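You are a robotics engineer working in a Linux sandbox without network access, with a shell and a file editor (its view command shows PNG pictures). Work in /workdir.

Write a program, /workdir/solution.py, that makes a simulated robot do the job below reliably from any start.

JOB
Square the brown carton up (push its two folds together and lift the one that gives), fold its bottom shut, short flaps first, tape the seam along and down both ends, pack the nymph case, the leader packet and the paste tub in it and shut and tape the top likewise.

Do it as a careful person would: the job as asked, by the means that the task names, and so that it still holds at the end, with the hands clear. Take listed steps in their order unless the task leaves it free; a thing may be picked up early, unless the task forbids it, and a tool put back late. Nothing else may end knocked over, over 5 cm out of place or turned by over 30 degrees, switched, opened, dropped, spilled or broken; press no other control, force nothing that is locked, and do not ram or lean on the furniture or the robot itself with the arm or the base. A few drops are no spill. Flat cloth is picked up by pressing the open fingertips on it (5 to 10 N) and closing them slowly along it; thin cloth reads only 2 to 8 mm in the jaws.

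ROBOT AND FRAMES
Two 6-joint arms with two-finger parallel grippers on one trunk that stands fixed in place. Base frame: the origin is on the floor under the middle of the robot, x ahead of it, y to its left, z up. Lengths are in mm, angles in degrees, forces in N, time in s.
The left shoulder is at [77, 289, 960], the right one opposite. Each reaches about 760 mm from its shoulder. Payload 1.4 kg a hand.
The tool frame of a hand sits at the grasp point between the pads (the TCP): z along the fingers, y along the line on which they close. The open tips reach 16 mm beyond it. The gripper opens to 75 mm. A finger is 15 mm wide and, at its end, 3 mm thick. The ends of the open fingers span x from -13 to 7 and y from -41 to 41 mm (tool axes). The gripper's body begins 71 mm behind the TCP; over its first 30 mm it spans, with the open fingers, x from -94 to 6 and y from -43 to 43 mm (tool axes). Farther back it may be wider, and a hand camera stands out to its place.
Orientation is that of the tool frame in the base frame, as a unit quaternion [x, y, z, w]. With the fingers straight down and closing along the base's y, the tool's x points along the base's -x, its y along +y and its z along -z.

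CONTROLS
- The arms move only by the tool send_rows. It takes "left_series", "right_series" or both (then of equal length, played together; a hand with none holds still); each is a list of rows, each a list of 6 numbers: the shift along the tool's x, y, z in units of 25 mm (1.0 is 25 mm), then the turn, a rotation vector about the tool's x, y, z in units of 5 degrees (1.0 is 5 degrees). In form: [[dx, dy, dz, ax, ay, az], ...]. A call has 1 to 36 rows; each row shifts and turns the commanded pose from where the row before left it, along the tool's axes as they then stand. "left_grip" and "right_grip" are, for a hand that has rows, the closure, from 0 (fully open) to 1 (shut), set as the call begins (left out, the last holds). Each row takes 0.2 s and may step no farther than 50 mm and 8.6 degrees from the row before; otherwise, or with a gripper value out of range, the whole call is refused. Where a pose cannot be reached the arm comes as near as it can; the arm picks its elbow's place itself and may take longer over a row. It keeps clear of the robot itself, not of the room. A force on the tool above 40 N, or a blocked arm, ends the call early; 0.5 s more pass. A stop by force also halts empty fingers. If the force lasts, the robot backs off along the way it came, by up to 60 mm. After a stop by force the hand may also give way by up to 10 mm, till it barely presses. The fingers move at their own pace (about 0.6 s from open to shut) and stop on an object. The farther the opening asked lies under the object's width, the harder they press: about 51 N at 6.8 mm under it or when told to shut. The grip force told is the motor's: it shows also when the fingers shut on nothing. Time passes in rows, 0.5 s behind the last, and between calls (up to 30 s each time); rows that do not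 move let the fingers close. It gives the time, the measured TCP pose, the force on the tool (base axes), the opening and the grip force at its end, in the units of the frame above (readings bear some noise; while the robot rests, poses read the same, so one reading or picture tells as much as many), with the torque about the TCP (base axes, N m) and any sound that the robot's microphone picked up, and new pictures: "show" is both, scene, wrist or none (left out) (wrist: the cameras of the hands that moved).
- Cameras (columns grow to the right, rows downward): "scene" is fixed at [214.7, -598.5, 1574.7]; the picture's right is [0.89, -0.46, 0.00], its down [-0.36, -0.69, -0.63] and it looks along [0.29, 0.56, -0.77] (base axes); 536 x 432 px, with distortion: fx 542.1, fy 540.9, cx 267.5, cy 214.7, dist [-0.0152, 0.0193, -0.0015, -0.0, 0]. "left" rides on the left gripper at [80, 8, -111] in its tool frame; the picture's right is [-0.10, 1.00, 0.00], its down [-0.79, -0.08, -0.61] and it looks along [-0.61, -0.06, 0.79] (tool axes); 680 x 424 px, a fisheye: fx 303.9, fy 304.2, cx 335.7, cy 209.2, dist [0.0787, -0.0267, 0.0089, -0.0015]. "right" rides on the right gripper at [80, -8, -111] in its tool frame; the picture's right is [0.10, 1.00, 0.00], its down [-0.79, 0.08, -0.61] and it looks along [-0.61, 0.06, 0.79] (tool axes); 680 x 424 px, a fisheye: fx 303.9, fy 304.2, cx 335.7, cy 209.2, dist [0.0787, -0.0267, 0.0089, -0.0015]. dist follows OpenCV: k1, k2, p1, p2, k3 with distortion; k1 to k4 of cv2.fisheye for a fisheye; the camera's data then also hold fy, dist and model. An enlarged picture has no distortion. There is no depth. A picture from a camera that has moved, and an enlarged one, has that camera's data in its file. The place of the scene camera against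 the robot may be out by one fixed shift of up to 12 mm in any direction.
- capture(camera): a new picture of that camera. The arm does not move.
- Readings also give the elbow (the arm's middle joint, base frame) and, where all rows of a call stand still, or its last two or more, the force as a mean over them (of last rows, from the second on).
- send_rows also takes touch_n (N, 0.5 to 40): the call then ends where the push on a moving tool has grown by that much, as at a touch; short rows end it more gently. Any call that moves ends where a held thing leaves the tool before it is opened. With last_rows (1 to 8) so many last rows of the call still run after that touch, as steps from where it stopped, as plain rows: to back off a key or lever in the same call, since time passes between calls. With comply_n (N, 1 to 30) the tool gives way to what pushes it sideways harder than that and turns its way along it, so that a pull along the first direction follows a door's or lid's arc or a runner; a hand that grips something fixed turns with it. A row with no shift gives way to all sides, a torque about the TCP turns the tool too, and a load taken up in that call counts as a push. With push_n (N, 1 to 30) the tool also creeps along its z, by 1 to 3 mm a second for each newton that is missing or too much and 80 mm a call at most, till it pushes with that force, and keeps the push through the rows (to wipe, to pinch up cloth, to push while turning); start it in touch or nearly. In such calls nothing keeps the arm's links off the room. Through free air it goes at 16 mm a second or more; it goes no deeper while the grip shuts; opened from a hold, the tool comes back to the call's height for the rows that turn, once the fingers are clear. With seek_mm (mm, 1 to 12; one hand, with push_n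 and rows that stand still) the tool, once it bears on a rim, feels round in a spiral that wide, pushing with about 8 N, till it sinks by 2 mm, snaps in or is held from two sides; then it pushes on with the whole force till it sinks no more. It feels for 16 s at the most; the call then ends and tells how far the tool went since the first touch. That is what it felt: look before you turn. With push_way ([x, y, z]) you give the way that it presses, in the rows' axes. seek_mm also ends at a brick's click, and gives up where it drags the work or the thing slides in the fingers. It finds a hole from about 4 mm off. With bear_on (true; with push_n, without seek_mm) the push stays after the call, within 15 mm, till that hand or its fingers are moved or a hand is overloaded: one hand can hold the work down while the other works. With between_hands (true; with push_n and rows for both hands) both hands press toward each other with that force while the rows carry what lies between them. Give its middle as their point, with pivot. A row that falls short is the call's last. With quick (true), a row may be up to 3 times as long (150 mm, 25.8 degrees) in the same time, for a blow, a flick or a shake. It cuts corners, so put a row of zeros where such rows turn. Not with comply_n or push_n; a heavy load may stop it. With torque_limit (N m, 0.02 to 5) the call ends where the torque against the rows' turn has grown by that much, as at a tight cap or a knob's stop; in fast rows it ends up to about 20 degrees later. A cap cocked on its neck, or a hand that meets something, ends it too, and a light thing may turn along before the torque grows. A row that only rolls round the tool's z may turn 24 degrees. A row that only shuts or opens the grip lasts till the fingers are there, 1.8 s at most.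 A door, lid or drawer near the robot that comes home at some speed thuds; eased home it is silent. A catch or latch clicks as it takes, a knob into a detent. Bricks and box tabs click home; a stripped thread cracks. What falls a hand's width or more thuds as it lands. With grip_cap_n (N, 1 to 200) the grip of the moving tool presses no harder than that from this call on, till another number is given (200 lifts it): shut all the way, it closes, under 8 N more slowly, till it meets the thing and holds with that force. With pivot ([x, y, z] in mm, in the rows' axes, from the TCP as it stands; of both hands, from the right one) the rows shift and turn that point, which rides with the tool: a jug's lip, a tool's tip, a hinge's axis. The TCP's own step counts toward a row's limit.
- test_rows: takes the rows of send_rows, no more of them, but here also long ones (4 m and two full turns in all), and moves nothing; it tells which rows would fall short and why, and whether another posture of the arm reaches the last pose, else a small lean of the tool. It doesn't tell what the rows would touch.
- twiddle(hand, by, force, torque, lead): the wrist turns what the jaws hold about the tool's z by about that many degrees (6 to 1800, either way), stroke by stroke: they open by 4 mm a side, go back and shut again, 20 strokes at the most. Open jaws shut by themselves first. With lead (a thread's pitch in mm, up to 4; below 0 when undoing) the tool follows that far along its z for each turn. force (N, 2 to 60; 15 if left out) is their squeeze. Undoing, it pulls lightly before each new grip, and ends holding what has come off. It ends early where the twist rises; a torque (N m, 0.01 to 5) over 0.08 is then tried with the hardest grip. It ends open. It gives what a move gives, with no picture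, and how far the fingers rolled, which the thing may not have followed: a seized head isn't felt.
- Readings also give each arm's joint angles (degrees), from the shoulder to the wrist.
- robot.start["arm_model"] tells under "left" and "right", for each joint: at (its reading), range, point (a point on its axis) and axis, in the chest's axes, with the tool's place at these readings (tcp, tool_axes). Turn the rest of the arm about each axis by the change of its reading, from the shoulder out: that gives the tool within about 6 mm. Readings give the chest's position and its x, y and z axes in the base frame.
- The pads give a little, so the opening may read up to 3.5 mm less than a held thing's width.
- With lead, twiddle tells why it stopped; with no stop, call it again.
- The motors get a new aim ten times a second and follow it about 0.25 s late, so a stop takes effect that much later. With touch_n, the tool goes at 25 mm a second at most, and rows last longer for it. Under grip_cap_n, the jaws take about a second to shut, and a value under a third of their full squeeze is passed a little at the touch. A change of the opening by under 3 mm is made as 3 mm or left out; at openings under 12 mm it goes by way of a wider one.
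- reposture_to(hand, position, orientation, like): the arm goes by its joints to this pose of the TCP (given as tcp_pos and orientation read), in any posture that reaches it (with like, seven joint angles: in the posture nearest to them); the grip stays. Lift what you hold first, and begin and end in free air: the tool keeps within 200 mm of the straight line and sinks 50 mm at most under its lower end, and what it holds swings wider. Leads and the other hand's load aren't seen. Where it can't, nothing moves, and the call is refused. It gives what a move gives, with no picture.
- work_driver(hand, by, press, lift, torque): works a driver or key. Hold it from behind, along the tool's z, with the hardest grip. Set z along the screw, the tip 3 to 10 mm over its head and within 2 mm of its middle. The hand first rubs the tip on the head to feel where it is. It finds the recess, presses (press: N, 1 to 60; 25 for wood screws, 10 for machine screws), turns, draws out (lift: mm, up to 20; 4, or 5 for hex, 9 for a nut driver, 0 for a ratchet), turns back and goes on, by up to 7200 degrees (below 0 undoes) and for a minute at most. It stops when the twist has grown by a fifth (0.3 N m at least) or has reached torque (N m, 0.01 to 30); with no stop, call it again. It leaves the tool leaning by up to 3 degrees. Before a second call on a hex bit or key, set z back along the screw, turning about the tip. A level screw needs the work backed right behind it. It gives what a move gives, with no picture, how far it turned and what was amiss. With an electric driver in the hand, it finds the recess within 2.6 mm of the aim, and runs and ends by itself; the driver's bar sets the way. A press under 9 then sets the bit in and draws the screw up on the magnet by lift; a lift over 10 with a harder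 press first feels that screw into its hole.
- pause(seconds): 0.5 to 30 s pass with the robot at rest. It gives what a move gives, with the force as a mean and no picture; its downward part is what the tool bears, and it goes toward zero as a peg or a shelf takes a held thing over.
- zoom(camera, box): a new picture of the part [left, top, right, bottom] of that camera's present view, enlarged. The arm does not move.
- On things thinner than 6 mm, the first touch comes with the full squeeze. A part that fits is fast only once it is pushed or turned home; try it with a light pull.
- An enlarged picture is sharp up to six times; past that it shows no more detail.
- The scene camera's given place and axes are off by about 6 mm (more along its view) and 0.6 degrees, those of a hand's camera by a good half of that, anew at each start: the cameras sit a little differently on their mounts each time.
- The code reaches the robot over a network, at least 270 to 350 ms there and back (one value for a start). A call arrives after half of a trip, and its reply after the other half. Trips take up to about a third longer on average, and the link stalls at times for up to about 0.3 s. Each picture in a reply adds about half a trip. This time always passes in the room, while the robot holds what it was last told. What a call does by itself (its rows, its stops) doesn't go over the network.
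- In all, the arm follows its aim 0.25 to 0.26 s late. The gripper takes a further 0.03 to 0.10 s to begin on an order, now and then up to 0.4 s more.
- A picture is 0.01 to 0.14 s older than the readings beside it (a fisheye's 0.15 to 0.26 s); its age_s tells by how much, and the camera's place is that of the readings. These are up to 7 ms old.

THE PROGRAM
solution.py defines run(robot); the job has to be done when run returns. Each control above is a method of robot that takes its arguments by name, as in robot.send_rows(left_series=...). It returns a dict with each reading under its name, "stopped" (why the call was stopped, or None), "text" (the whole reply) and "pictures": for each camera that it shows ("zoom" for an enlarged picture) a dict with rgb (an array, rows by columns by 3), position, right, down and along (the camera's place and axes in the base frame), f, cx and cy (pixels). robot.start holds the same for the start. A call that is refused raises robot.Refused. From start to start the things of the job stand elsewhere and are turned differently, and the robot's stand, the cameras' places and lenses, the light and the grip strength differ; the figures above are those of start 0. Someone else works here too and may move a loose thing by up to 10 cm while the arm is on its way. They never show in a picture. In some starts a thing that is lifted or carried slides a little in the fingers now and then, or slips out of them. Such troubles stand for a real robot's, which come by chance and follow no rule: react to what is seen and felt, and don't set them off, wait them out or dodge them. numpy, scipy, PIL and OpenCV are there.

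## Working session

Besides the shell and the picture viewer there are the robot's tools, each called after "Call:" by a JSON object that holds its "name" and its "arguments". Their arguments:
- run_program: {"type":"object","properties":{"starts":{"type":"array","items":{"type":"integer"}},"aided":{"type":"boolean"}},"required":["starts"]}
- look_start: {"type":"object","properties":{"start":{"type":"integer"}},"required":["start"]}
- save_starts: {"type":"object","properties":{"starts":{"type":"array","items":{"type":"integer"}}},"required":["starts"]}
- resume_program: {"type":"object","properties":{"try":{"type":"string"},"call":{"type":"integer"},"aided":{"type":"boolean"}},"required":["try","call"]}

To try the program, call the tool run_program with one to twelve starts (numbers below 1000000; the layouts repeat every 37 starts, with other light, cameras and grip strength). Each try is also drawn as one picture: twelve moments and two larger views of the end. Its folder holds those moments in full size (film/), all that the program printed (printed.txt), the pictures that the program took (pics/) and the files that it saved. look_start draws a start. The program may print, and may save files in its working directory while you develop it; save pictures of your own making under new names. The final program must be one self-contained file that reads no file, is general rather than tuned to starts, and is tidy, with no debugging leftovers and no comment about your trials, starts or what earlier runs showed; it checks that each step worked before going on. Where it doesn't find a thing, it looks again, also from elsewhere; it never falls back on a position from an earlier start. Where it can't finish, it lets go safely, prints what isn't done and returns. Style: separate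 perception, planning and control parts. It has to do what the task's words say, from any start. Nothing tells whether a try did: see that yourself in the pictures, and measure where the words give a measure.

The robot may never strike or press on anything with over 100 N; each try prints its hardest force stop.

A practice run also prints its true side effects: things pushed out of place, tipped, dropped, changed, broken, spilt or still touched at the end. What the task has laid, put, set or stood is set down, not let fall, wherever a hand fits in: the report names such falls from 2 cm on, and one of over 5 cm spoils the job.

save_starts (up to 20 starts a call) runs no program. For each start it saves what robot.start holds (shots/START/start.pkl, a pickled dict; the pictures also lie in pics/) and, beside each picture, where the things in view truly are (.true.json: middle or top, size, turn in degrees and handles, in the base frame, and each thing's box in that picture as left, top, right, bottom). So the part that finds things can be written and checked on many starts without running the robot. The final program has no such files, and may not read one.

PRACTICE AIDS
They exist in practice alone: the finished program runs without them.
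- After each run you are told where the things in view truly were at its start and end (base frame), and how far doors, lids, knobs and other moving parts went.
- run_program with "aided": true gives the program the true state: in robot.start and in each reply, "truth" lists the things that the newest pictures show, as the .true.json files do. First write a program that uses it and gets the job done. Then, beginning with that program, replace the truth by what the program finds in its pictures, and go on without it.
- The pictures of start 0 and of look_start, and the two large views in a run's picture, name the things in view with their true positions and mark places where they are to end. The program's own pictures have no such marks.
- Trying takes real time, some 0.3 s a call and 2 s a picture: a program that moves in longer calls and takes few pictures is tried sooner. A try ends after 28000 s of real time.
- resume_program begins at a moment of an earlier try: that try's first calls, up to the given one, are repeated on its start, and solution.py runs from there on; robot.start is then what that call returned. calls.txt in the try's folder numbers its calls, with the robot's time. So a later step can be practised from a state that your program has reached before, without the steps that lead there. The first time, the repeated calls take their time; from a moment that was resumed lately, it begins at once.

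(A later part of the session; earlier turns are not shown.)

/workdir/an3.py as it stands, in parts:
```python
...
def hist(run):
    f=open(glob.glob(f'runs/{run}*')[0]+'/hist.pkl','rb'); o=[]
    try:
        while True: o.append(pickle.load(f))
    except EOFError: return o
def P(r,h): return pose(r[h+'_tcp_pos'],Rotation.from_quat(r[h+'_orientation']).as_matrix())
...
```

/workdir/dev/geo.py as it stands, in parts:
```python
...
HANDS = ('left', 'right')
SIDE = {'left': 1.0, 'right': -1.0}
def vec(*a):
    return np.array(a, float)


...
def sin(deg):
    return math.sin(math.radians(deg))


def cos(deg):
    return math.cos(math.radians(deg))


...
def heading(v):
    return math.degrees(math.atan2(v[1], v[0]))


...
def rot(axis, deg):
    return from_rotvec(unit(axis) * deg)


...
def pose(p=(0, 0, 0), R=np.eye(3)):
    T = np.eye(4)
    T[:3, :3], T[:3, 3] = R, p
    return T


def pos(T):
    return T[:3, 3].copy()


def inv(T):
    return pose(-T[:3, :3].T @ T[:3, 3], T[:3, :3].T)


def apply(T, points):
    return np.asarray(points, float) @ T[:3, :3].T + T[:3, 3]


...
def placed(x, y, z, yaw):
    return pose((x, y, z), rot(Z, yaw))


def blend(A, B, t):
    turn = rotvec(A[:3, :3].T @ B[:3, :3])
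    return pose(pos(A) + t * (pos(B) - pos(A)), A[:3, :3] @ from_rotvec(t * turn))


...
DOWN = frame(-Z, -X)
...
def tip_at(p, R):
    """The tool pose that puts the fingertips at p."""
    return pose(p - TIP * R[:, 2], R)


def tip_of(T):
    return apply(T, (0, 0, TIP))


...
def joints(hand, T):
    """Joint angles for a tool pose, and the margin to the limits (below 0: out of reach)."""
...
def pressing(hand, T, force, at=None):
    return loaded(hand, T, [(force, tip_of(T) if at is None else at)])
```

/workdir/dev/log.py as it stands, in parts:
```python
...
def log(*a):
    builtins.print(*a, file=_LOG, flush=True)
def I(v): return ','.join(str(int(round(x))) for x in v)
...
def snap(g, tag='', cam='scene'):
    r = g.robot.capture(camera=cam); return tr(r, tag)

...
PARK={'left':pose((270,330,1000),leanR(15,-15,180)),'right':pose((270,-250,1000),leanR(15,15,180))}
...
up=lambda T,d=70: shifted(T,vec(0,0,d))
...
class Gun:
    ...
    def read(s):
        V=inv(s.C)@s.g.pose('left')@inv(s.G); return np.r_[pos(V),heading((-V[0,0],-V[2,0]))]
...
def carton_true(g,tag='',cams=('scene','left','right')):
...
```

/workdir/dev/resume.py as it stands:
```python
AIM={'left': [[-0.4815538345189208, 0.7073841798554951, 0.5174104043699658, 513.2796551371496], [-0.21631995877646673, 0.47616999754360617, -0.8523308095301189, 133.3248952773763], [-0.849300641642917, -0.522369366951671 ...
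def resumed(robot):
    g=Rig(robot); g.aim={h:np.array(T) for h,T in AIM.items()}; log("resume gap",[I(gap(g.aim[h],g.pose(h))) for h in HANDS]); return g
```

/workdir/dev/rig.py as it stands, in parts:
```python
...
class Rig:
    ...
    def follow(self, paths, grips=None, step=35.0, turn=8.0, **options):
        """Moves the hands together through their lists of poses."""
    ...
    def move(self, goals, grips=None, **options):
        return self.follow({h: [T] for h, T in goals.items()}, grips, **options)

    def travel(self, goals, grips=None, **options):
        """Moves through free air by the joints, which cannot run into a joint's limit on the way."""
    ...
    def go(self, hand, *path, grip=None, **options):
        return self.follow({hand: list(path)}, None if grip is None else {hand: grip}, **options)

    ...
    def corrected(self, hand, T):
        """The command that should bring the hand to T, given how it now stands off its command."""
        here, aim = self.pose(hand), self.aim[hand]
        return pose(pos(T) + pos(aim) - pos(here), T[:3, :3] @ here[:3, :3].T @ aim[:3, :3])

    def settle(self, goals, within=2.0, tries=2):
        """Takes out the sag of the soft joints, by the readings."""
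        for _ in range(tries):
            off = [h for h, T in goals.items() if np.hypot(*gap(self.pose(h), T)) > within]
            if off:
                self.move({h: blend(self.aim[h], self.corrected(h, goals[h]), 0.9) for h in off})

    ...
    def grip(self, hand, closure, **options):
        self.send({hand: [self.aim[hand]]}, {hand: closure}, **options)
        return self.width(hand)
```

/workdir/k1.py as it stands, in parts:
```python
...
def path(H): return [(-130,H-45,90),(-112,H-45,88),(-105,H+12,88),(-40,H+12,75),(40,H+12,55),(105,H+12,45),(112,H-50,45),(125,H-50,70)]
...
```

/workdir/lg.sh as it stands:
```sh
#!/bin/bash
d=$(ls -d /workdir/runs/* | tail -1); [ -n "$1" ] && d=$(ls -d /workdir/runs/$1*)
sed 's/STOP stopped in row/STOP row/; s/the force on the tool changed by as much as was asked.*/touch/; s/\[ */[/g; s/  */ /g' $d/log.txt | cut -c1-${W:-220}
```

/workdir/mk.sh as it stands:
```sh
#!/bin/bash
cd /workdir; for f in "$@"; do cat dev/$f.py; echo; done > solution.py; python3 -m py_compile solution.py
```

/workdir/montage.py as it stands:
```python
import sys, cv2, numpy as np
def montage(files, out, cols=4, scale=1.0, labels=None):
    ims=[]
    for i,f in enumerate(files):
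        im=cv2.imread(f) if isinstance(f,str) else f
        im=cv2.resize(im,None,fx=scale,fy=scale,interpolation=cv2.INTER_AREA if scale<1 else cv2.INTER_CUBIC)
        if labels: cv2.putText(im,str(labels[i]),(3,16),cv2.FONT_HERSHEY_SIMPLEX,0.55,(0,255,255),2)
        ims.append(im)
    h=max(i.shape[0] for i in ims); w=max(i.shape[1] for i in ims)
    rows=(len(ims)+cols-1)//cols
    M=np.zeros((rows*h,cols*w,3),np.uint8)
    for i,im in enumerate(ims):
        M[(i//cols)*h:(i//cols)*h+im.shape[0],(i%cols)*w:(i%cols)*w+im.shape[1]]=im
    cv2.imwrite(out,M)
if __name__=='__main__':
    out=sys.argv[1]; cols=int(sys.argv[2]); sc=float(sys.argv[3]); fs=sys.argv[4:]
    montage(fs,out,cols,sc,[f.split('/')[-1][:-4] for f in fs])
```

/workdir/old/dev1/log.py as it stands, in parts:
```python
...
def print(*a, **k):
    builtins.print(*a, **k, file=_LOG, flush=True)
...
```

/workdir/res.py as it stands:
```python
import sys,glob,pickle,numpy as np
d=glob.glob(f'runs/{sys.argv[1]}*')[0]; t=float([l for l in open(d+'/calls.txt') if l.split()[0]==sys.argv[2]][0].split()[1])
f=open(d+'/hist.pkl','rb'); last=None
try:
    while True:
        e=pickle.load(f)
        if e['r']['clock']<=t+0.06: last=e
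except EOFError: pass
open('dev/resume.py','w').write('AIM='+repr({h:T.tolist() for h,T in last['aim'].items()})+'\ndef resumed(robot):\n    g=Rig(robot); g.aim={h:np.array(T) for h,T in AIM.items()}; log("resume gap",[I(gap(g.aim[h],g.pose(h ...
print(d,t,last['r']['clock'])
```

Call:
{"name": "resume_program", "arguments": {"try": "041_start20", "call": 297, "aided": true}}

```text
start 20: the program ran to its end; ended at 509 s after 21 calls; force stops 0; side effects: none; picture: runs/045_start20/film.png
truly, at the start (base frame, mm): brown carton middle [435.0, 180.0, 732.0], turned -90.0 degrees; nymph case middle [571.0, -183.0, 743.0], turned -118.0 degrees; brown carton inside top [395.0, 180.0, 803.0], turned -90.0 degrees; leader packet middle [448.0, -245.0, 744.0], turned -86.0 degrees; paste tub middle [355.0, -228.0, 746.0], turned 38.0 degrees; spool nut middle [460.0, -555.0, 775.0], turned -90.0 degrees; reel spool middle [460.0, -555.0, 759.0], turned -130.0 degrees; reel frame middle [466.0, -555.0, 754.0], turned -90.0 degrees; scrap tray middle [460.0, -355.0, 741.0], turned -87.0 degrees; brown carton front bottom flap middle [354.0, 180.0, 732.0], turned to 0.0 degrees (shut 90.0, open 0.0); brown carton left bottom flap middle [358.0, 210.0, 738.0], turned to 0.0 degrees (shut 90.0, open 0.0); brown carton back bottom flap middle [354.0, 40.0, 741.0], turned to 0.0 degrees (shut 90.0, open 0.0); brown carton right bottom flap middle [358.0, 10.0, 734.0], turned to -0.0 degrees (shut 90.0, open 0.0); brown carton left wall middle [435.0, 210.0, 738.0], turned to 2.0 degrees (shut 90.0, open 0.0); brown carton back wall middle [435.0, 40.0, 741.0], turned to 178.0 degrees (shut 90.0, open 0.0); brown carton right wall middle [435.0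, 10.0, 734.0], turned to 2.0 degrees (shut 90.0, open 0.0)
truly, at the end (base frame, mm): brown carton middle [358.0, 90.0, 846.0], turned -140.0 degrees; nymph case middle [571.0, -183.0, 743.0], turned -118.0 degrees; brown carton inside top [404.0, 35.0, 886.0], turned -140.0 degrees; leader packet middle [448.0, -245.0, 744.0], turned -86.0 degrees; paste tub middle [355.0, -228.0, 746.0], turned 38.0 degrees; brown carton right wall middle [327.0, -29.0, 846.0], turned to 91.0 degrees (shut 90.0, open 0.0); brown carton right bottom flap middle [354.0, -6.0, 886.0], turned to 93.7 degrees (shut 90.0, open 0.0); brown carton front bottom flap middle [381.0, 63.0, 892.0], turned to 90.4 degrees (shut 90.0, open 0.0); red tape gun middle [464.0, 407.0, 759.0], turned -61.0 degrees; brown carton back bottom flap middle [429.0, 9.0, 892.0], turned to 90.0 degrees (shut 90.0, open 0.0); brown carton right top flap middle [327.0, -29.0, 769.0], turned to -0.0 degrees (shut 90.0, open 0.0); brown carton back wall middle [452.0, -19.0, 846.0], turned to 89.0 degrees (shut 90.0, open 0.0); brown carton left bottom flap middle [457.0, 78.0, 887.0], turned to 92.2 degrees (shut 90.0, open 0.0); scrap tray middle [460.0, -355.0, 741.0], turned -87.0 degrees; brown carton left wall middle [484.0, 101.0, 846.0], turned to 91.0 degrees (shut 90.0, open 0.0); brown carton front top flap middle [362.0, 87.0, 765.0], turned to 7.4 degrees (shut 90.0, open 0.0)
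truly, parts that move: brown carton front bottom flap turns from 90 (shut) to 0 (open) degrees: 0 at the start, 0 to 90.5 on the way, 90.4 at the end; brown carton left bottom flap turns from 90 (shut) to 0 (open) degrees: 0 at the start, 0 to 92.2 on the way, 92.2 at the end; brown carton back bottom flap turns from 90 (shut) to 0 (open) degrees: 0 at the start, 0 to 90 on the way, 90 at the end; brown carton right bottom flap turns from 90 (shut) to 0 (open) degrees: -0 at the start, -0 to 93.7 on the way, 93.7 at the end; brown carton left wall turns from 90 (shut) to 0 (open) degrees: 2 at the start, 2 to 91 on the way, 91 at the end; brown carton back wall turns from 90 (shut) to 0 (open) degrees: 178 at the start, 89 to 178 on the way, 89 at the end; brown carton right wall turns from 90 (shut) to 0 (open) degrees: 2 at the start, 2 to 91 on the way, 91 at the end; brown carton right top flap turns from 90 (shut) to 0 (open) degrees: -0 at the start, -0 to -0 on the way, -0 at the end
```

```bash
cd /workdir; W=200 ./lg.sh | grep -v ' T ' | cut -c1-130 | tail -16; grep -c . runs/045*/calls.txt; tail -1 runs/045*/calls.txt; python3 montage.py view/m.png 2 0.9 $(ls runs/045*/pics/*_{left,right}.png | sort | tail -4)
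```

```text
#4 t473 r 272,-250,1004 d2,0,4 r0,0,1 F1,0,1 w0 m22 
#5 t480 l 420,472,939 d0,8,-12 r1,1,-2 F-4,-2,-6 w22 m13 
#6 t482 l 411,466,797 d-9,2,-9 r0,3,-1 F-1,1,-1 w22 m33 
#7 t483 l 420,468,798 d-9,6,-16 r1,3,-1 F1,1,-6 w22 m32 
#8 t484 l 422,468,804 d-8,9,-17 r2,3,-1 F1,0,-6 w22 m32 
#9 t487 l 425,450,766 d-3,-5,-4 r-3,1,0 F-1,2,2 w22 m32 
#10 t489 l 425,449,766 d-3,-6,-4 r-3,1,0 F0,1,0 w60 m32 
#11 t490 l 433,460,849 d5,5,-11 r0,0,0 F-1,0,-1 w60 m32 
#12 t495 l 274,336,994 d4,6,-6 r0,1,2 F1,1,0 w60 m16 
 K taped 405,36,846 ydir 130 ytilt 0 roll 0 w 91 b 92/94/90/90 t -/-0/-/-1
(array([24.5, 5. , 123. , 35.1, 54.7, 1. ]), np.float64(52.00678192088273))
#13 t498 r 284,-97,910 d-2,-6,4 r-1,1,-1 F0,-1,1 w74 m52 
#14 t501 r 270,-250,1003 d0,0,3 r0,0,0 F0,0,-2 w74 m22 
(array([15.6, 27.1, 83.1, 55.1, 72.4, -83.4]), np.float64(32.89087203978171))
#15 t505 l 484,174,919 d-5,3,-9 r-1,2,1 F-3,0,-1 w75 m33 
#16 t509 l 273,337,993 d3,7,-7 r1,0,-1 F2,0,0 w75 m16 
318
318 509.1 s send_rows
```

View /workdir/view/m.png

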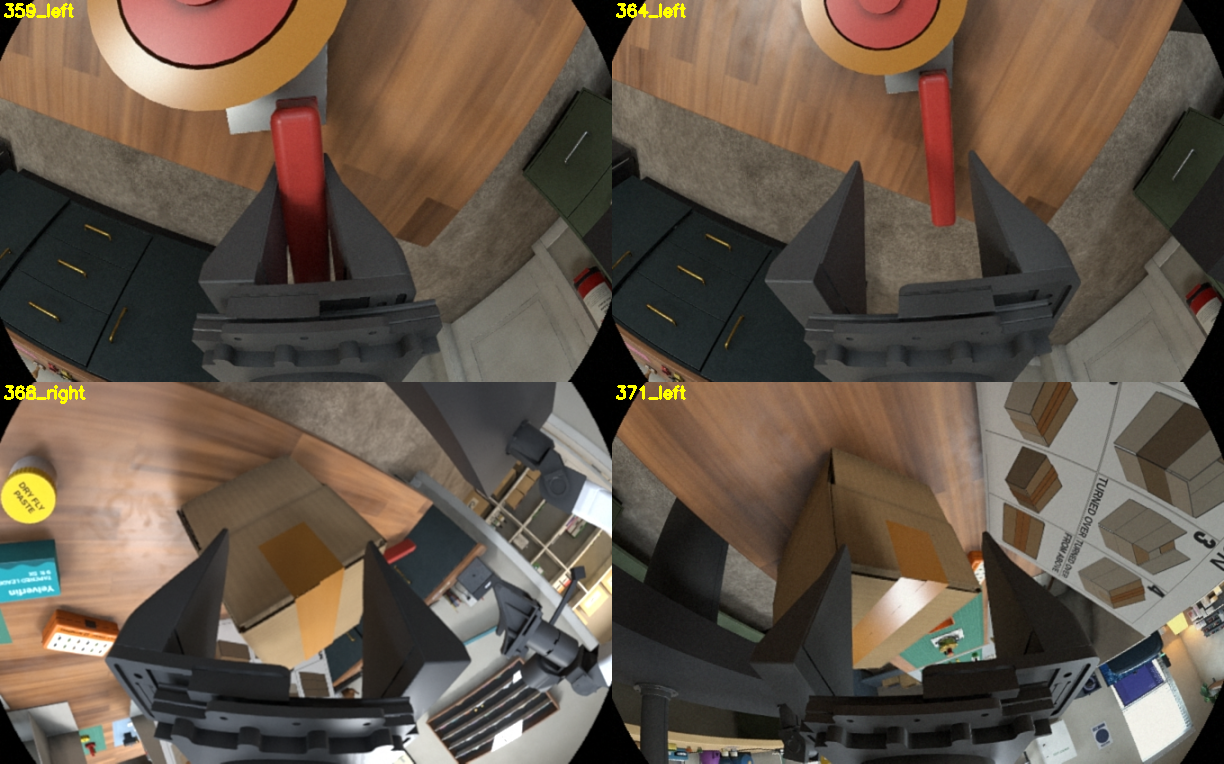

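```bash
cd /workdir; cat >> dev/log.py <<'E'
def rollpath(C,h,th,F,spin=0.0,out=0,lean=38,P=(-85,148)):
    ex=np.interp(th,(0,60),(103,-50)); lift=np.interp(th,(0,40,55,65,72),(0,0,15,15,0))
    p=vec(ex,0,lift-116)+rot(Y,th)@vec(P[0]-103,SIDE[h]*(73.5+4+out),P[1])
    R=rot(Y,spin*(th-45)+{'left':-10,'right':-20}[h])@rot(X,-SIDE[h]*lean)@DOWN
    T=C@tip_at(p,R)
    return pressing(h,T,-SIDE[h]*F*C[:3,1]) if F else T
E
python3 - <<'E'
exec(open('/workdir/dev/geo.py').read()); import os; os.chdir('/tmp'); exec(open('/workdir/dev/log.py').read())
for x in (350,405,470):
  C=placed(x,36,846,40)
  for spin in (0,0.5,1):
    print(x,spin,[[int(joints(h,rollpath(C,h,th,6,spin))[1]) for th in (0,20,40,60,75,90)] for h in HANDS])
C=placed(405,36,846,40)
for th in (0,45,60,90): print([joints(h,rollpath(C,h,th,6,0.5))[0] for h in HANDS])
E
```

```text
350 0 [[23, 31, 37, 43, 41, 41], [37, 25, 17, 10, 6, -23]]
350 0.5 [[26, 32, 37, 44, 45, 51], [33, 37, 20, -2, -39, -101]]
350 1 [[26, 32, 37, 43, 48, 36], [24, 33, 24, -24, -83, -163]]
405 0 [[29, 39, 44, 50, 50, 53], [28, 15, 5, -13, -37, -73]]
405 0.5 [[28, 38, 44, 49, 57, 51], [32, 33, 9, -25, -87, -150]]
405 1 [[28, 36, 45, 48, 48, 36], [22, 31, 14, -48, -131, -212]]
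470 0 [[40, 46, 50, 54, 61, 67], [13, -3, -26, -59, -96, -133]]
470 0.5 [[35, 46, 50, 52, 57, 51], [32, 21, -17, -83, -146, -209]]
470 1 [[31, 43, 51, 51, 47, 29], [21, 31, -10, -105, -190, -270]]
[array([ 57.4,  -8.9, 146.1,  -3. , 119.7,  76.6]), array([ 15.5,  21.8, 111.2,  28.5,  34.8, -28.3])]
[array([ 32.8, -15.6, 127. ,  24. ,  86.4,  72. ]), array([ 20.9,  45.2,  47.2,  86.1,  44.2, -23.5])]
[array([ 23.7, -11.3, 122. ,  28.4,  75.1,  69. ]), array([ 22.4,  63.2,  13.8, 107. ,  46.6, -21.5])]
[array([  1.5,  16.7, 108.8,  30.8,  53.1,  53.7]), array([ 26. ,  75.7,  13.8, 105.4,  50.2, -16.3])]
```

```bash
cd /workdir; python3 - <<'E'
import re
s=open('dev/log.py').read(); s=s[:s.index('def rollpath')]
s+='''def rollpath(C,h,th,F,spin=0.0,out=0,lean=38,P=(-85,148),end=placed(340,10,730,5)):
    lift=np.interp(th,(0,30,50,65,72),(0,0,15,15,0))
    E=blend(C@pose((103,0,-116)),end,min(1,th/60))
    p=Z*lift+rot(Y,th)@vec(P[0]-103,SIDE[h]*(73.5+4+out),P[1])
    R=rot(Y,spin*(th-45)+{'left':-10,'right':-25}[h])@rot(X,-SIDE[h]*lean)@DOWN
    T=E@tip_at(p,R)
    return pressing(h,T,-SIDE[h]*F*E[:3,1]) if F else T
'''
open('dev/log.py','w').write(s)
exec(open('/workdir/dev/geo.py').read()); import os; os.chdir('/tmp'); exec(open('/workdir/dev/log.py').read())
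for x in (350,405,470):
  C=placed(x,36,846,40)
  for spin in (0,0.5,1):
    print(x,spin,[[int(joints(h,rollpath(C,h,th,6,spin))[1]) for th in (0,20,40,60,75,90)] for h in HANDS])
E
cat > dev/x.py <<'E'
def run(robot):
    g=resumed(robot)
    K=carton_true(g,'taped'); C=placed(*pos(K),heading(K[:3,0]))
    f=lambda th,F,out=0: {h:rollpath(C,h,th,F,0.0,out) for h in HANDS}
    g.travel({h:up(T,50) for h,T in f(0,0,15).items()},{'left':1,'right':1})
    g.move(f(0,0,15),step=15); g.settle(f(0,0,15),tries=1); carton_true(g,'open')
    g.move(f(0,0),step=5); g.move(f(0,6),step=5); carton_true(g,'clamp')
    for A in ((5,10,15),(22,30),(38,45),(52,60),(66,72),(78,84),(90,)):
        if g.follow({h:[f(a,6)[h] for a in A] for h in HANDS},step=10,turn=4): return
        carton_true(g,A[-1])
    g.move(f(90,0,15),step=6); g.move({h:up(T,50) for h,T in f(90,0,15).items()}); carton_true(g,'free')
E
python3 res.py 045 318; ./mk.sh geo log rig resume x
```

```text
350 0 [[23, 31, 49, 44, 45, 45], [40, 44, 50, 54, 53, 52]]
350 0.5 [[26, 29, 48, 36, 26, 8], [31, 43, 50, 46, 36, 17]]
350 1 [[26, 26, 46, 27, 5, -42], [21, 37, 51, 36, 12, -52]]
405 0 [[29, 36, 52, 44, 45, 45], [34, 43, 49, 54, 53, 52]]
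405 0.5 [[28, 32, 51, 36, 26, 8], [30, 42, 49, 46, 36, 17]]
405 1 [[28, 28, 49, 27, 5, -42], [20, 40, 50, 36, 12, -52]]
470 0 [[40, 43, 54, 44, 45, 45], [21, 39, 48, 54, 53, 52]]
470 0.5 [[35, 38, 55, 36, 26, 8], [29, 40, 49, 46, 36, 17]]
470 1 [[31, 33, 53, 27, 5, -42], [18, 38, 49, 36, 12, -52]]
runs/045_start20 509.1 509.1
```

Call:
{"name": "resume_program", "arguments": {"try": "045_start20", "call": 318, "aided": true}}

```text
start 20: the program ran to its end; ended at 539 s after 25 calls; force stops 0; side effects: none; picture: runs/046_start20/film.png
truly, at the start (base frame, mm): brown carton middle [435.0, 180.0, 732.0], turned -90.0 degrees; nymph case middle [571.0, -183.0, 743.0], turned -118.0 degrees; brown carton inside top [395.0, 180.0, 803.0], turned -90.0 degrees; leader packet middle [448.0, -245.0, 744.0], turned -86.0 degrees; paste tub middle [355.0, -228.0, 746.0], turned 38.0 degrees; spool nut middle [460.0, -555.0, 775.0], turned -90.0 degrees; reel spool middle [460.0, -555.0, 759.0], turned -130.0 degrees; reel frame middle [466.0, -555.0, 754.0], turned -90.0 degrees; scrap tray middle [460.0, -355.0, 741.0], turned -87.0 degrees; brown carton front bottom flap middle [354.0, 180.0, 732.0], turned to 0.0 degrees (shut 90.0, open 0.0); brown carton left bottom flap middle [358.0, 210.0, 738.0], turned to 0.0 degrees (shut 90.0, open 0.0); brown carton back bottom flap middle [354.0, 40.0, 741.0], turned to 0.0 degrees (shut 90.0, open 0.0); brown carton right bottom flap middle [358.0, 10.0, 734.0], turned to -0.0 degrees (shut 90.0, open 0.0); brown carton left wall middle [435.0, 210.0, 738.0], turned to 2.0 degrees (shut 90.0, open 0.0); brown carton back wall middle [435.0, 40.0, 741.0], turned to 178.0 degrees (shut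 90.0, open 0.0); brown carton right wall middle [435.0, 10.0, 734.0], turned to 2.0 degrees (shut 90.0, open 0.0)
truly, at the end (base frame, mm): brown carton middle [298.0, 84.0, 846.0], turned -155.0 degrees; nymph case middle [571.0, -183.0, 743.0], turned -118.0 degrees; brown carton inside top [328.0, 19.0, 886.0], turned -155.0 degrees; leader packet middle [448.0, -245.0, 744.0], turned -86.0 degrees; brown carton left bottom flap middle [389.0, 46.0, 887.0], turned to 92.0 degrees (shut 90.0, open 0.0); brown carton left wall middle [422.0, 61.0, 846.0], turned to 91.0 degrees (shut 90.0, open 0.0); brown carton back bottom flap middle [345.0, -13.0, 892.0], turned to 89.9 degrees (shut 90.0, open 0.0); brown carton back wall middle [360.0, -46.0, 846.0], turned to 89.0 degrees (shut 90.0, open 0.0); brown carton front bottom flap middle [313.0, 52.0, 892.0], turned to 90.4 degrees (shut 90.0, open 0.0); brown carton left top flap middle [421.0, 61.0, 769.0], turned to 1.1 degrees (shut 90.0, open 0.0); brown carton back top flap middle [360.0, -46.0, 765.0], turned to -0.5 degrees (shut 90.0, open 0.0); carton leaflet middle [699.0, 110.0, 863.0], turned -90.0 degrees; brown carton front top flap middle [300.0, 79.0, 765.0], turned to 7.5 degrees (shut 90.0, open 0.0); red tape gun middle [462.0, 413.0, 759.0], turned -63.0 degrees; scrap tray middle [460.0, -355.0, 741.0], turned -87.0 degrees
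truly, parts that move: brown carton front bottom flap turns from 90 (shut) to 0 (open) degrees: 0 at the start, 0 to 90.4 on the way, 90.4 at the end; brown carton left bottom flap turns from 90 (shut) to 0 (open) degrees: 0 at the start, 0 to 92.2 on the way, 92 at the end; brown carton back bottom flap turns from 90 (shut) to 0 (open) degrees: 0 at the start, 0 to 90 on the way, 89.9 at the end; brown carton right bottom flap turns from 90 (shut) to 0 (open) degrees: -0 at the start, -0 to 93.7 on the way, 93.4 at the end; brown carton left wall turns from 90 (shut) to 0 (open) degrees: 2 at the start, 2 to 91 on the way, 91 at the end; brown carton back wall turns from 90 (shut) to 0 (open) degrees: 178 at the start, 89 to 178 on the way, 89 at the end; brown carton right wall turns from 90 (shut) to 0 (open) degrees: 2 at the start, 2 to 91 on the way, 91 at the end; brown carton right top flap turns from 90 (shut) to 0 (open) degrees: -0 at the start, -0 to -0 on the way, -0 at the end
```

```bash
cd /workdir; W=150 ./lg.sh
```

```text
resume gap ['11,2', '3,0']
 K taped 405,36,846 ydir 130 ytilt 0 roll 0 w 91 b 92/94/90/90 t -/-0/-/-1
#1 t512 l 267,64,933 d-5,5,-7 r1,2,-2 F2,-1,0 w0 m35 r 400,-106,942 d-2,-5,3 r-1,0,-1 F-3,-1,0 w0 m24 
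#2 t514 l 268,64,884 d-5,6,-7 r0,2,-1 F0,0,0 w0 m26 r 399,-105,894 d-3,-5,5 r-1,0,0 F1,0,1 w0 m34 
#3 t515 l 272,59,888 d-4,6,-8 r0,1,-1 F-1,2,-1 w0 m27 r 402,-102,889 d-2,-5,4 r-1,0,-1 F-1,0,2 w0 m35 
 K open 405,36,846 ydir 130 ytilt 0 roll 0 w 91 b 92/94/90/90 t 1/-0/7/-1
#4 t517 l 280,54,884 d-2,7,-7 r0,1,0 F-2,1,1 w0 m29 r 390,-92,891 d-2,-3,2 r0,0,0 F1,1,-1 w0 m37 
#5 t519 l 288,46,892 d-9,15,-18 r3,3,-1 F-4,3,0 w0 m30 r 386,-89,893 d7,-8,-4 r-2,-3,0 F4,-2,0 w0 m35 
 K clamp 406,34,847 ydir 131 ytilt 0 roll 0 w 91 b 92/94/90/90 t 1/-0/7/-1
#6 t521 l 287,78,934 d-4,13,-16 r3,3,1 F-2,3,-2 w0 m34 r 360,-71,937 d5,-7,-3 r-2,-2,0 F4,-4,0 w0 m42 
 K 15 392,41,867 ydir 119 ytilt 1 roll 13 w 91 b 92/94/90/90 t 1/-0/7/-1
#7 t523 l 303,102,965 d-1,11,-12 r2,2,2 F-4,3,-3 w0 m43 r 351,-58,970 d1,-7,-1 r-2,-1,0 F3,-2,0 w0 m47 
 K 30 388,43,880 ydir 111 ytilt 1 roll 27 w 91 b 92/94/90/90 t 1/-0/7/-1
#8 t526 l 336,104,995 d5,5,-6 r0,0,1 F-2,0,-1 w0 m51 r 356,-51,1000 d-3,-2,2 r0,0,1 F2,0,1 w0 m51 
 K 45 329,19,846 ydir 115 ytilt 0 roll 0 w 91 b 92/93/90/90 t 1/-0/8/-0
#9 t528 l 370,94,996 d3,5,-7 r0,0,1 F-3,-1,-1 w0 m44 r 371,-65,1003 d-3,-2,2 r0,1,1 F3,1,0 w0 m55 
 K 60 329,19,846 ydir 115 ytilt 0 roll 0 w 91 b 92/93/90/90 t 1/-0/8/-0
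#10 t530 l 412,99,968 d-2,6,-8 r1,1,1 F-3,0,-1 w0 m46 r 419,-63,976 d-2,-4,2 r-1,1,-1 F-3,-1,-1 w0 m54 
 K 72 329,19,846 ydir 115 ytilt 0 roll 0 w 91 b 92/93/90/90 t 1/-0/8/-0
#11 t533 l 456,100,946 d-2,4,-7 r0,1,0 F-3,0,-1 w0 m45 r 464,-58,955 d-2,-4,3 r-1,0,-1 F-3,0,0 w0 m53 
 K 84 329,19,846 ydir 115 ytilt 0 roll 0 w 91 b 92/93/90/90 t 1/-/8/-0
#12 t535 l 476,101,931 d-2,4,-8 r0,1,0 F-3,0,0 w0 m45 r 483,-56,940 d-2,-5,2 r-1,0,-1 F-2,-2,0 w0 m52 
 K 90 329,19,846 ydir 115 ytilt 0 roll 0 w 91 b -/93/90/90 t 1/-0/8/-0
#13 t537 l 478,126,925 d1,1,-6 r-1,1,0 F2,-1,1 w0 m43 r 491,-81,935 d0,-1,5 r0,0,0 F-2,0,0 w0 m55 
#14 t538 l 481,127,971 d5,2,-10 r-1,0,0 F0,0,-1 w0 m32 r 495,-80,982 d4,-1,3 r0,-1,0 F0,0,-1 w0 m46 
 K free 329,19,846 ydir 115 ytilt 0 roll 0 w 91 b 92/93/90/90 t 1/-/8/-0
```

```bash
cd /workdir; cat an3.py; cat > /tmp/t.py <<'E'
import sys; sys.path.insert(0,'/workdir')
exec(open('/workdir/an3.py').read())
H=hist('046')
for i,(p,yd,ro) in {2:((405,36,846),130,0),3:((405,36,846),130,0),4:((406,34,847),131,0),5:((392,41,867),119,13),6:((388,43,880),111,27)}.items():
    K=pose(p,rot(Z,yd-90)@rot(Y,ro))
    print(i,[np.round(apply(inv(K),tip_of(P(H[i]['r'],h))),1) for h in HANDS],[np.round(apply(inv(K),tip_of(H[i]['aim'][h])),1) for h in HANDS])
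E
python3 /tmp/t.py
```

```text
from clear import *
import pickle,glob
def hist(run):
    f=open(glob.glob(f'runs/{run}*')[0]+'/hist.pkl','rb'); o=[]
    try:
        while True: o.append(pickle.load(f))
    except EOFError: return o
def P(r,h): return pose(r[h+'_tcp_pos'],Rotation.from_quat(r[h+'_orientation']).as_matrix())
if __name__=='__main__':
  for run,idx in (('036',(7,8,16,17,20,21,22,23,26)),('037',(1,2,3,4)),('038',(1,3)),('039',(2,4,6,7))):
    H=hist(run)
    for i in idx:
        e=H[i]; T=P(e['r'],'left'); U=T@inv(gunG(5))
        d=joints('left',e['aim']['left'])[0]-joints('left',T)[0]
        m=joints('left',loaded('left',T,[(5*Z,apply(U,(-130,48,0)))]))[0]-joints('left',T)[0]
        print(run,i+1,'lead',d,'model',m,'q',joints('left',T)[0].round(0),e['r']['left_force'])
036 8 lead [-0.3 -0.5  0.  -0.7  0.7  0.9] model [ 0.  -0.3 -0.2  1.6  0.1  0.2] q [-15.  26. 109.  37.  87. -16.] [-1.5, -1.8, 0.3]
036 9 lead [-0.4 -1.   0.4 -0.7  0.6  1. ] model [ 0.  -0.3 -0.2  1.5  0.2  0.1] q [-15.  26. 108.  36.  87. -16.] [1.0, 1.7, -0.6]
036 17 lead [-0.5 -1.6  1.6 -1.6 -0.9  2.2] model [ 0.  -0.4 -0.3  0.1 -2.7 -0.2] q [-32.  36.  93.  53.  86.  83.] [1.8, 1.2, -1.4]
036 18 lead [-0.3 -1.4  1.1 -1.2 -0.6  1.1] model [ 0.  -0.4 -0.3 -0.1 -2.7 -0.1] q [-33.  34.  95.  51.  85.  86.] [2.0, 0.8, -0.9]
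036 21 lead [-0.3 -1.9  0.8  0.3 -1.9  0.1] model [ 0.  -0.4 -0.3 -0.2 -2.7 -0. ] q [-32.  30.  86.  64.  86.  87.] [1.8, 1.0, -6.0]
036 22 lead [ 0.1 -2.   0.2  0.3 -1.8  1.2] model [ 0.  -0.3 -0.3 -0.4 -2.6 -0. ] q [-27.   1.  91.  88.  86.  92.] [0.0, 0.6, -5.2]
036 23 lead [ 1.3  0.6 -1.7 -4.9  0.8 -1.1] model [-0.  -0.4 -0.5 -4.7  0.2  1.3] q [ 68. -24. 125.   4. 114.  16.] [-0.8, 2.2, -5.3]
036 24 lead [ 1.2  0.7 -1.7 -4.9  1.  -0.9] model [ 0.  -0.4 -0.5 -4.8  0.1  1. ] q [ 68. -21. 124.  -2. 111.  10.] [-0.9, 1.9, -3.3]
036 27 lead [ 1.   0.7 -1.2  0.2 -0.6 -1.7] model [-0.  -0.5 -0.5 -5.   0.1  0.4] q [ 67. -13. 142. -32. 102.  -1.] [0.0, 0.7, -4.2]
037 2 lead [ 0.8  0.1 -2.  -2.8  0.6 -1.1] model [ 0.  -0.4 -0.5 -4.7  0.1  0.3] q [ 67. -14. 140. -23. 101.  -2.] [0.3, 1.1, -6.9]
037 3 lead [ 0.8 -0.  -1.3 -3.1  3.2 -4.5] model [-0.  -0.4 -0.5 -4.7 -0.1  0.6] q [ 54. -16. 140. -23.  85.  -0.] [-2.1, -3.6, -3.0]
037 4 lead [ 0.6 -0.1 -1.7 -1.9  3.8 -5.3] model [-0.  -0.4 -0.5 -4.7 -0.1  0.7] q [ 53. -18. 136. -17.  83.   0.] [-3.6, -3.8, -5.4]
037 5 lead [ 1.  -0.1 -1.7 -1.7  4.1 -5.4] model [ 0.  -0.4 -0.5 -4.7 -0.2  0.7] q [ 52. -19. 131. -11.  82.   0.] [-3.1, -2.9, -4.9]
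038 2 lead [ 1.2  0.2 -1.8 -2.2  0.6 -1. ] model [ 0.  -0.4 -0.5 -4.8 -0.1  0.4] q [ 49. -18. 126.  -7.  83.  -4.] [-2.6, 0.8, -6.1]
038 4 lead [ 1.1  0.2 -1.3 -1.   0.5 -0.4] model [-0.  -0.4 -0.5 -4.8 -0.2  0.3] q [ 41. -17. 128. -12.  75.  -6.] [-2.5, 1.2, -1.7]
039 3 lead [ 1.1  0.2 -1.7 -2.1  2.3 -1.9] model [ 0.  -0.4 -0.5 -4.8 -0.1  0.4] q [ 53. -18. 126.  -7.  85.  -3.] [-0.4, 0.3, -5.3]
039 5 lead [ 1.1  0.5 -1.  -1.   1.6 -0. ] model [ 0.  -0.4 -0.5 -4.9 -0.1  0.3] q [ 53. -18. 130. -13.  86.  -5.] [-1.0, 0.2, 0.6]
039 7 lead [ 1.1  0.3 -1.2 -0.4  0.6 -0.3] model [ 0.  -0.4 -0.5 -4.9 -0.1  0.3] q [ 47. -18. 130. -14.  81.  -5.] [-0.7, 0.4, 0.2]
039 8 lead [ 1.2  0.1 -1.2 -0.1  0.8 -0.4] model [ 0.  -0.4 -0.5 -4.8 -0.2  0.3] q [ 41. -17. 129. -14.  75.  -6.] [-2.1, 1.0, -1.4]
2 [array([-84.7,  92.7,  30. ]), array([-85.1, -93.8,  31.6])] [array([-84.7,  85.4,  38.4]), array([-80.4, -91.1,  27.7])]
3 [array([-82.1,  83.8,  25. ]), array([-88.7, -79.1,  33.8])] [array([-85. ,  77.1,  32. ]), array([-85. , -77.9,  32. ])]
4 [array([-79. ,  76.4,  33.1]), array([-90.7, -69.2,  34.8])] [array([-81.3,  58.3,  51.4]), array([-91.4, -57.8,  39.2])]
5 [array([-81.8,  73.5,  38. ]), array([-89. , -72.3,  40.1])] [array([-88. ,  59. ,  53.6]), array([-90.8, -63. ,  43.1])]
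6 [array([-82.5,  75.2,  39.8]), array([-94.2, -70.7,  40.1])] [array([-91.3,  63.7,  49.5]), array([-93.7, -63.5,  42. ])]
```

```bash
cd /workdir; sed -i 's/(73.5+4+out)/(74.5+out)/; s/P=(-85,148)/P=(-80,136)/' dev/log.py; sed -i 's/f(0,6)/f(0,12)/; s/f(a,6)/f(a,12)/; s/f(0,0,15)/f(0,0,18)/g; s/f(90,0,15)/f(90,0,18)/g' dev/x.py; cat >> dev/log.py <<'E'
def tips_in(g,K):
    if K is not None: log('     tips',[I(apply(inv(K),tip_of(g.pose(h)))) for h in HANDS])
E
sed -i "s/carton_true(g,A\[-1\])/tips_in(g,carton_true(g,A[-1]))/; s/carton_true(g,'clamp')/tips_in(g,carton_true(g,'clamp'))/" dev/x.py; ./mk.sh geo log rig resume x
```

```text
(no output)
```

Call:
{"name": "resume_program", "arguments": {"try": "045_start20", "call": 318, "aided": true}}

```text
start 20: the program ran to its end; ended at 541 s after 25 calls; force stops 0; side effects: none; picture: runs/047_start20/film.png
truly, at the start (base frame, mm): brown carton middle [435.0, 180.0, 732.0], turned -90.0 degrees; nymph case middle [571.0, -183.0, 743.0], turned -118.0 degrees; brown carton inside top [395.0, 180.0, 803.0], turned -90.0 degrees; leader packet middle [448.0, -245.0, 744.0], turned -86.0 degrees; paste tub middle [355.0, -228.0, 746.0], turned 38.0 degrees; spool nut middle [460.0, -555.0, 775.0], turned -90.0 degrees; reel spool middle [460.0, -555.0, 759.0], turned -130.0 degrees; reel frame middle [466.0, -555.0, 754.0], turned -90.0 degrees; scrap tray middle [460.0, -355.0, 741.0], turned -87.0 degrees; brown carton front bottom flap middle [354.0, 180.0, 732.0], turned to 0.0 degrees (shut 90.0, open 0.0); brown carton left bottom flap middle [358.0, 210.0, 738.0], turned to 0.0 degrees (shut 90.0, open 0.0); brown carton back bottom flap middle [354.0, 40.0, 741.0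], turned to 0.0 degrees (shut 90.0, open 0.0); brown carton right bottom flap middle [358.0, 10.0, 734.0], turned to -0.0 degrees (shut 90.0, open 0.0); brown carton left wall middle [435.0, 210.0, 738.0], turned to 2.0 degrees (shut 90.0, open 0.0); brown carton back wall middle [435.0, 40.0, 741.0], turned to 178.0 degrees (shut 90.0, open 0.0); brown carton right wall middle [435.0, 10.0, 734.0], turned to 2.0 degrees (shut 90.0, open 0.0)
truly, at the end (base frame, mm): brown carton middle [450.0, 88.0, 834.0], turned 95.0 degrees; nymph case middle [571.0, -183.0, 743.0], turned -118.0 degrees; leader packet middle [448.0, -245.0, 744.0], turned -86.0 degrees; brown carton right wall middle [455.0, 18.0, 935.0], turned to 91.0 degrees (shut 90.0, open 0.0); brown carton right top flap middle [378.0, 12.0, 935.0], turned to -0.0 degrees (shut 90.0, open 0.0); brown carton back wall middle [461.0, -55.0, 834.0], turned to 89.0 degrees (shut 90.0, open 0.0); brown carton front bottom flap middle [498.0, 57.0, 834.0], turned to 90.3 degrees (shut 90.0, open 0.0); brown carton back bottom flap middle [504.0, -15.0, 833.0], turned to 89.8 degrees (shut 90.0, open 0.0); brown carton front top flap middle [369.0, 77.0, 834.0], turned to 7.4 degrees (shut 90.0, open 0.0); brown carton back top flap middle [380.0, -62.0, 834.0], turned to -0.6 degrees (shut 90.0, open 0.0); brown carton left bottom flap middle [496.0, 18.0, 767.0], turned to 91.4 degrees (shut 90.0, open 0.0); brown carton left wall middle [456.0, 15.0, 732.0], turned to 91.0 degrees (shut 90.0, open 0.0); brown carton left top flap middle [378.0, 9.0, 733.0], turned to 1.3 degrees (shut 90.0, open 0.0); carton leaflet middle [699.0, 110.0, 863.0], turned -90.0 degrees; red tape gun middle [462.0, 413.0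, 759.0], turned -63.0 degrees; scrap tray middle [460.0, -355.0, 741.0], turned -87.0 degrees
truly, parts that move: brown carton front bottom flap turns from 90 (shut) to 0 (open) degrees: 0 at the start, 0 to 90.4 on the way, 90.3 at the end; brown carton left bottom flap turns from 90 (shut) to 0 (open) degrees: 0 at the start, 0 to 92.2 on the way, 91.4 at the end; brown carton back bottom flap turns from 90 (shut) to 0 (open) degrees: 0 at the start, 0 to 90 on the way, 89.8 at the end; brown carton right bottom flap turns from 90 (shut) to 0 (open) degrees: -0 at the start, -0 to 93.7 on the way, 92.7 at the end; brown carton left wall turns from 90 (shut) to 0 (open) degrees: 2 at the start, 2 to 91 on the way, 91 at the end; brown carton back wall turns from 90 (shut) to 0 (open) degrees: 178 at the start, 89 to 178 on the way, 89 at the end; brown carton right wall turns from 90 (shut) to 0 (open) degrees: 2 at the start, 2 to 91 on the way, 91 at the end; brown carton right top flap turns from 90 (shut) to 0 (open) degrees: -0 at the start, -0 to -0 on the way, -0 at the end
```

```bash
cd /workdir; W=125 ./lg.sh | sed 's/ w 91.*//' | tail -n +7
```

```text
#4 t517 l 286,54,872 d-2,7,-7 r0,1,0 F-1,1,0 w0 m28 r 393,-88,879 d-1,-5,1 r0,0,0 F4,1,-1 w0 m40 
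#5 t520 l 292,47,880 d-26,28,-39 r8,7,-2 F-9,11,0 w0 m29 r 388,-84,881 d21,-16,-12 r-5,-7,0 F9,-8,0 w0 m35 
 K clamp 407,34,848 ydir 130 ytilt 0 roll 0
 tips ['-77,75,20', '-85,-67,23']
#6 t523 l 290,78,921 d-16,28,-35 r7,6,2 F-6,10,-3 w0 m33 r 360,-69,924 d16,-16,-11 r-5,-5,-1 F7,-10,1 w0 m39 
 K 15 394,37,867 ydir 118 ytilt 0 roll 15
 tips ['-78,75,23', '-85,-67,25']
#7 t525 l 305,100,952 d-7,24,-27 r6,4,3 F-6,10,-2 w0 m41 r 349,-57,956 d10,-17,-10 r-5,-3,-1 F5,-9,0 w0 m43 
 K 30 388,36,880 ydir 108 ytilt -1 roll 30
 tips ['-79,75,25', '-85,-68,24']
#8 t527 l 331,108,977 d-1,23,-23 r6,2,3 F-5,9,-2 w0 m55 r 351,-54,984 d4,-16,-11 r-5,0,-2 F2,-9,0 w0 m48 
 K 45 372,23,886 ydir 100 ytilt -4 roll 56
 tips ['-82,75,28', '-84,-68,22']
#9 t529 l 363,98,980 d3,23,-23 r7,0,3 F-3,8,-2 w0 m50 r 360,-66,990 d-2,-16,-11 r-5,1,-1 F3,-8,0 w0 m52 
 K 60 392,6,889 ydir 92 ytilt -6 roll 56
 tips ['-84,75,29', '-85,-69,22']
#10 t532 l 409,99,957 d4,22,-19 r6,0,3 F-2,11,2 w0 m50 r 418,-62,973 d11,-17,-2 r-4,-2,-3 F0,-13,6 w0 m51 
 K 72 432,10,871 ydir 96 ytilt -5 roll 67
 tips ['-79,74,22', '-84,-68,20']
#11 t534 l 450,102,935 d2,21,-21 r6,0,2 F-4,8,-2 w0 m49 r 456,-59,946 d6,-19,-8 r-5,-1,-3 F-3,-9,0 w0 m50 
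 K 84 445,14,845 ydir 94 ytilt -3 roll 83
 tips ['-80,74,23', '-86,-67,20']
#12 t536 l 467,101,925 d1,20,-18 r5,1,2 F-5,9,1 w0 m48 r 476,-60,933 d7,-22,-8 r-6,-1,-3 F-3,-12,1 w0 m49 
 K 90 455,14,834 ydir 95 ytilt -1 roll 90
 tips ['-80,74,22', '-86,-67,19']
#13 t539 l 465,126,919 d1,2,-7 r-1,1,0 F2,0,1 w0 m46 r 480,-82,929 d1,-1,5 r1,0,0 F2,1,1 w0 m55 
#14 t540 l 469,126,967 d4,3,-9 r-1,0,0 F1,0,-1 w0 m35 r 483,-81,977 d4,-1,3 r0,-1,0 F1,0,0 w0 m48 
 K free 456,16,834 ydir 94 ytilt -1 roll 90
```

```bash
cd /workdir
cat >> dev/log.py <<'E'
def pinchG(h,xn=40,beta=15,depth=22): return pose((xn,SIDE[h]*72,116-depth),rot(Y,beta)@DOWN)
def roll2(N0,C,t,clear=10):
    th=90*(1-t); y0=heading(N0[:3,1])-90; yaw=y0+(heading(C[:3,0])-y0)*t
    p=pos(N0)+t*(pos(C)-pos(N0)); p[2]=730+103.5*sin(th)+50*cos(th)+clear
    return pose(p,rot(Z,yaw)@rot(Y,-th))
E
python3 - <<'E'
exec(open('/workdir/dev/geo.py').read()); import os; os.chdir('/tmp'); exec(open('/workdir/dev/log.py').read())
for h in HANDS:
 for yaw in (5,-15,20):
  N0=pose((456,16,834),rot(Z,yaw)@rot(Y,-90))
  for xn,beta in ((0,10),(40,10),(40,25),(0,25)):
    G=pinchG(h,xn,beta)
    print(h,yaw,xn,beta,int(joints(h,N0@G@pose((0,0,-60)))[1]),[int(joints(h,roll2(N0,placed(400,40,780,40),t)@G)[1]) for t in (0,.25,.5,.75,1)],[int(joints(h,roll2(N0,placed(x,40,780,40),1)@G)[1]) for x in (350,470)])
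E
```

```text
left 5 0 10 15 [18, 35, 40, 27, 25] [29, 14]
left 5 40 10 15 [23, 36, 36, 24, 21] [27, 9]
left 5 40 25 29 [33, 51, 27, 15, 12] [19, -7]
left 5 0 25 28 [30, 50, 32, 21, 17] [24, 3]
left -15 0 10 -19 [-6, 32, 49, 29, 25] [29, 14]
left -15 40 10 0 [10, 39, 45, 25, 21] [27, 9]
left -15 40 25 13 [21, 53, 31, 14, 12] [19, -7]
left -15 0 25 9 [18, 45, 37, 20, 17] [24, 3]
left 20 0 10 -2 [8, 30, 32, 26, 25] [29, 14]
left 20 40 10 -2 [8, 31, 29, 23, 21] [27, 9]
left 20 40 25 23 [24, 37, 23, 16, 12] [19, -7]
left 20 0 25 23 [24, 41, 28, 21, 17] [24, 3]
right 5 0 10 10 [8, 34, 63, 27, -49] [-15, -105]
right 5 40 10 14 [21, 41, 57, 15, -88] [-50, -143]
right 5 40 25 26 [31, 57, 33, -35, -136] [-98, -192]
right 5 0 25 22 [28, 49, 42, -5, -97] [-59, -153]
right -15 0 10 8 [11, 43, 61, 28, -49] [-15, -105]
right -15 40 10 8 [11, 44, 54, 17, -88] [-50, -143]
right -15 40 25 23 [25, 57, 32, -29, -136] [-98, -192]
right -15 0 25 23 [25, 55, 41, -1, -97] [-59, -153]
right 20 0 10 -15 [-2, 32, 64, 26, -49] [-15, -105]
right 20 40 10 3 [11, 40, 57, 13, -88] [-50, -143]
right 20 40 25 16 [25, 57, 32, -40, -136] [-98, -192]
right 20 0 25 12 [23, 48, 41, -12, -97] [-59, -153]
```

```bash
cd /workdir; cat > dev/x.py <<'E'
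def run(robot):
    g=resumed(robot); h='left'
    K=carton_true(g,'lying'); N0=pose(pos(K),rot(Z,heading(K[:3,1])-90)@rot(Y,-90)); C=placed(400,40,780,40)
    G=pinchG(h,10,15); back=pose((0,0,-55))
    g.go('left',up(g.aim[h],30)); g.travel({'right':PARK['right'],h:up(N0@G@back,120)},{h:0.3})
    g.go(h,N0@G@back); g.settle({h:N0@G@back},tries=1); snap(g,'before',h)
    g.go(h,g.corrected(h,N0@G),step=12); g.settle({h:N0@G},tries=1); carton_true(g,'in')
    log(g.grip(h,1)); carton_true(g,'pinched')
    for A in ((0,),(.12,.25),(.37,.5),(.62,.75),(.87,1)):
        if g.follow({h:[roll2(N0,C,t,22)@G for t in A]},step=15,turn=5): return
        carton_true(g,A[-1])
    g.go(h,g.corrected(h,C@G),step=6); carton_true(g,'down')
    g.grip(h,0.5); g.go(h,g.aim[h]@back); g.travel({h:PARK[h]}); carton_true(g,'free')
E
python3 res.py 047 $(tail -1 runs/047*/calls.txt | cut -d' ' -f1); tail -1 runs/047*/calls.txt; ./mk.sh geo log rig resume x
```

```text
runs/047_start20 540.4 540.1
343 540.4 s capture
```

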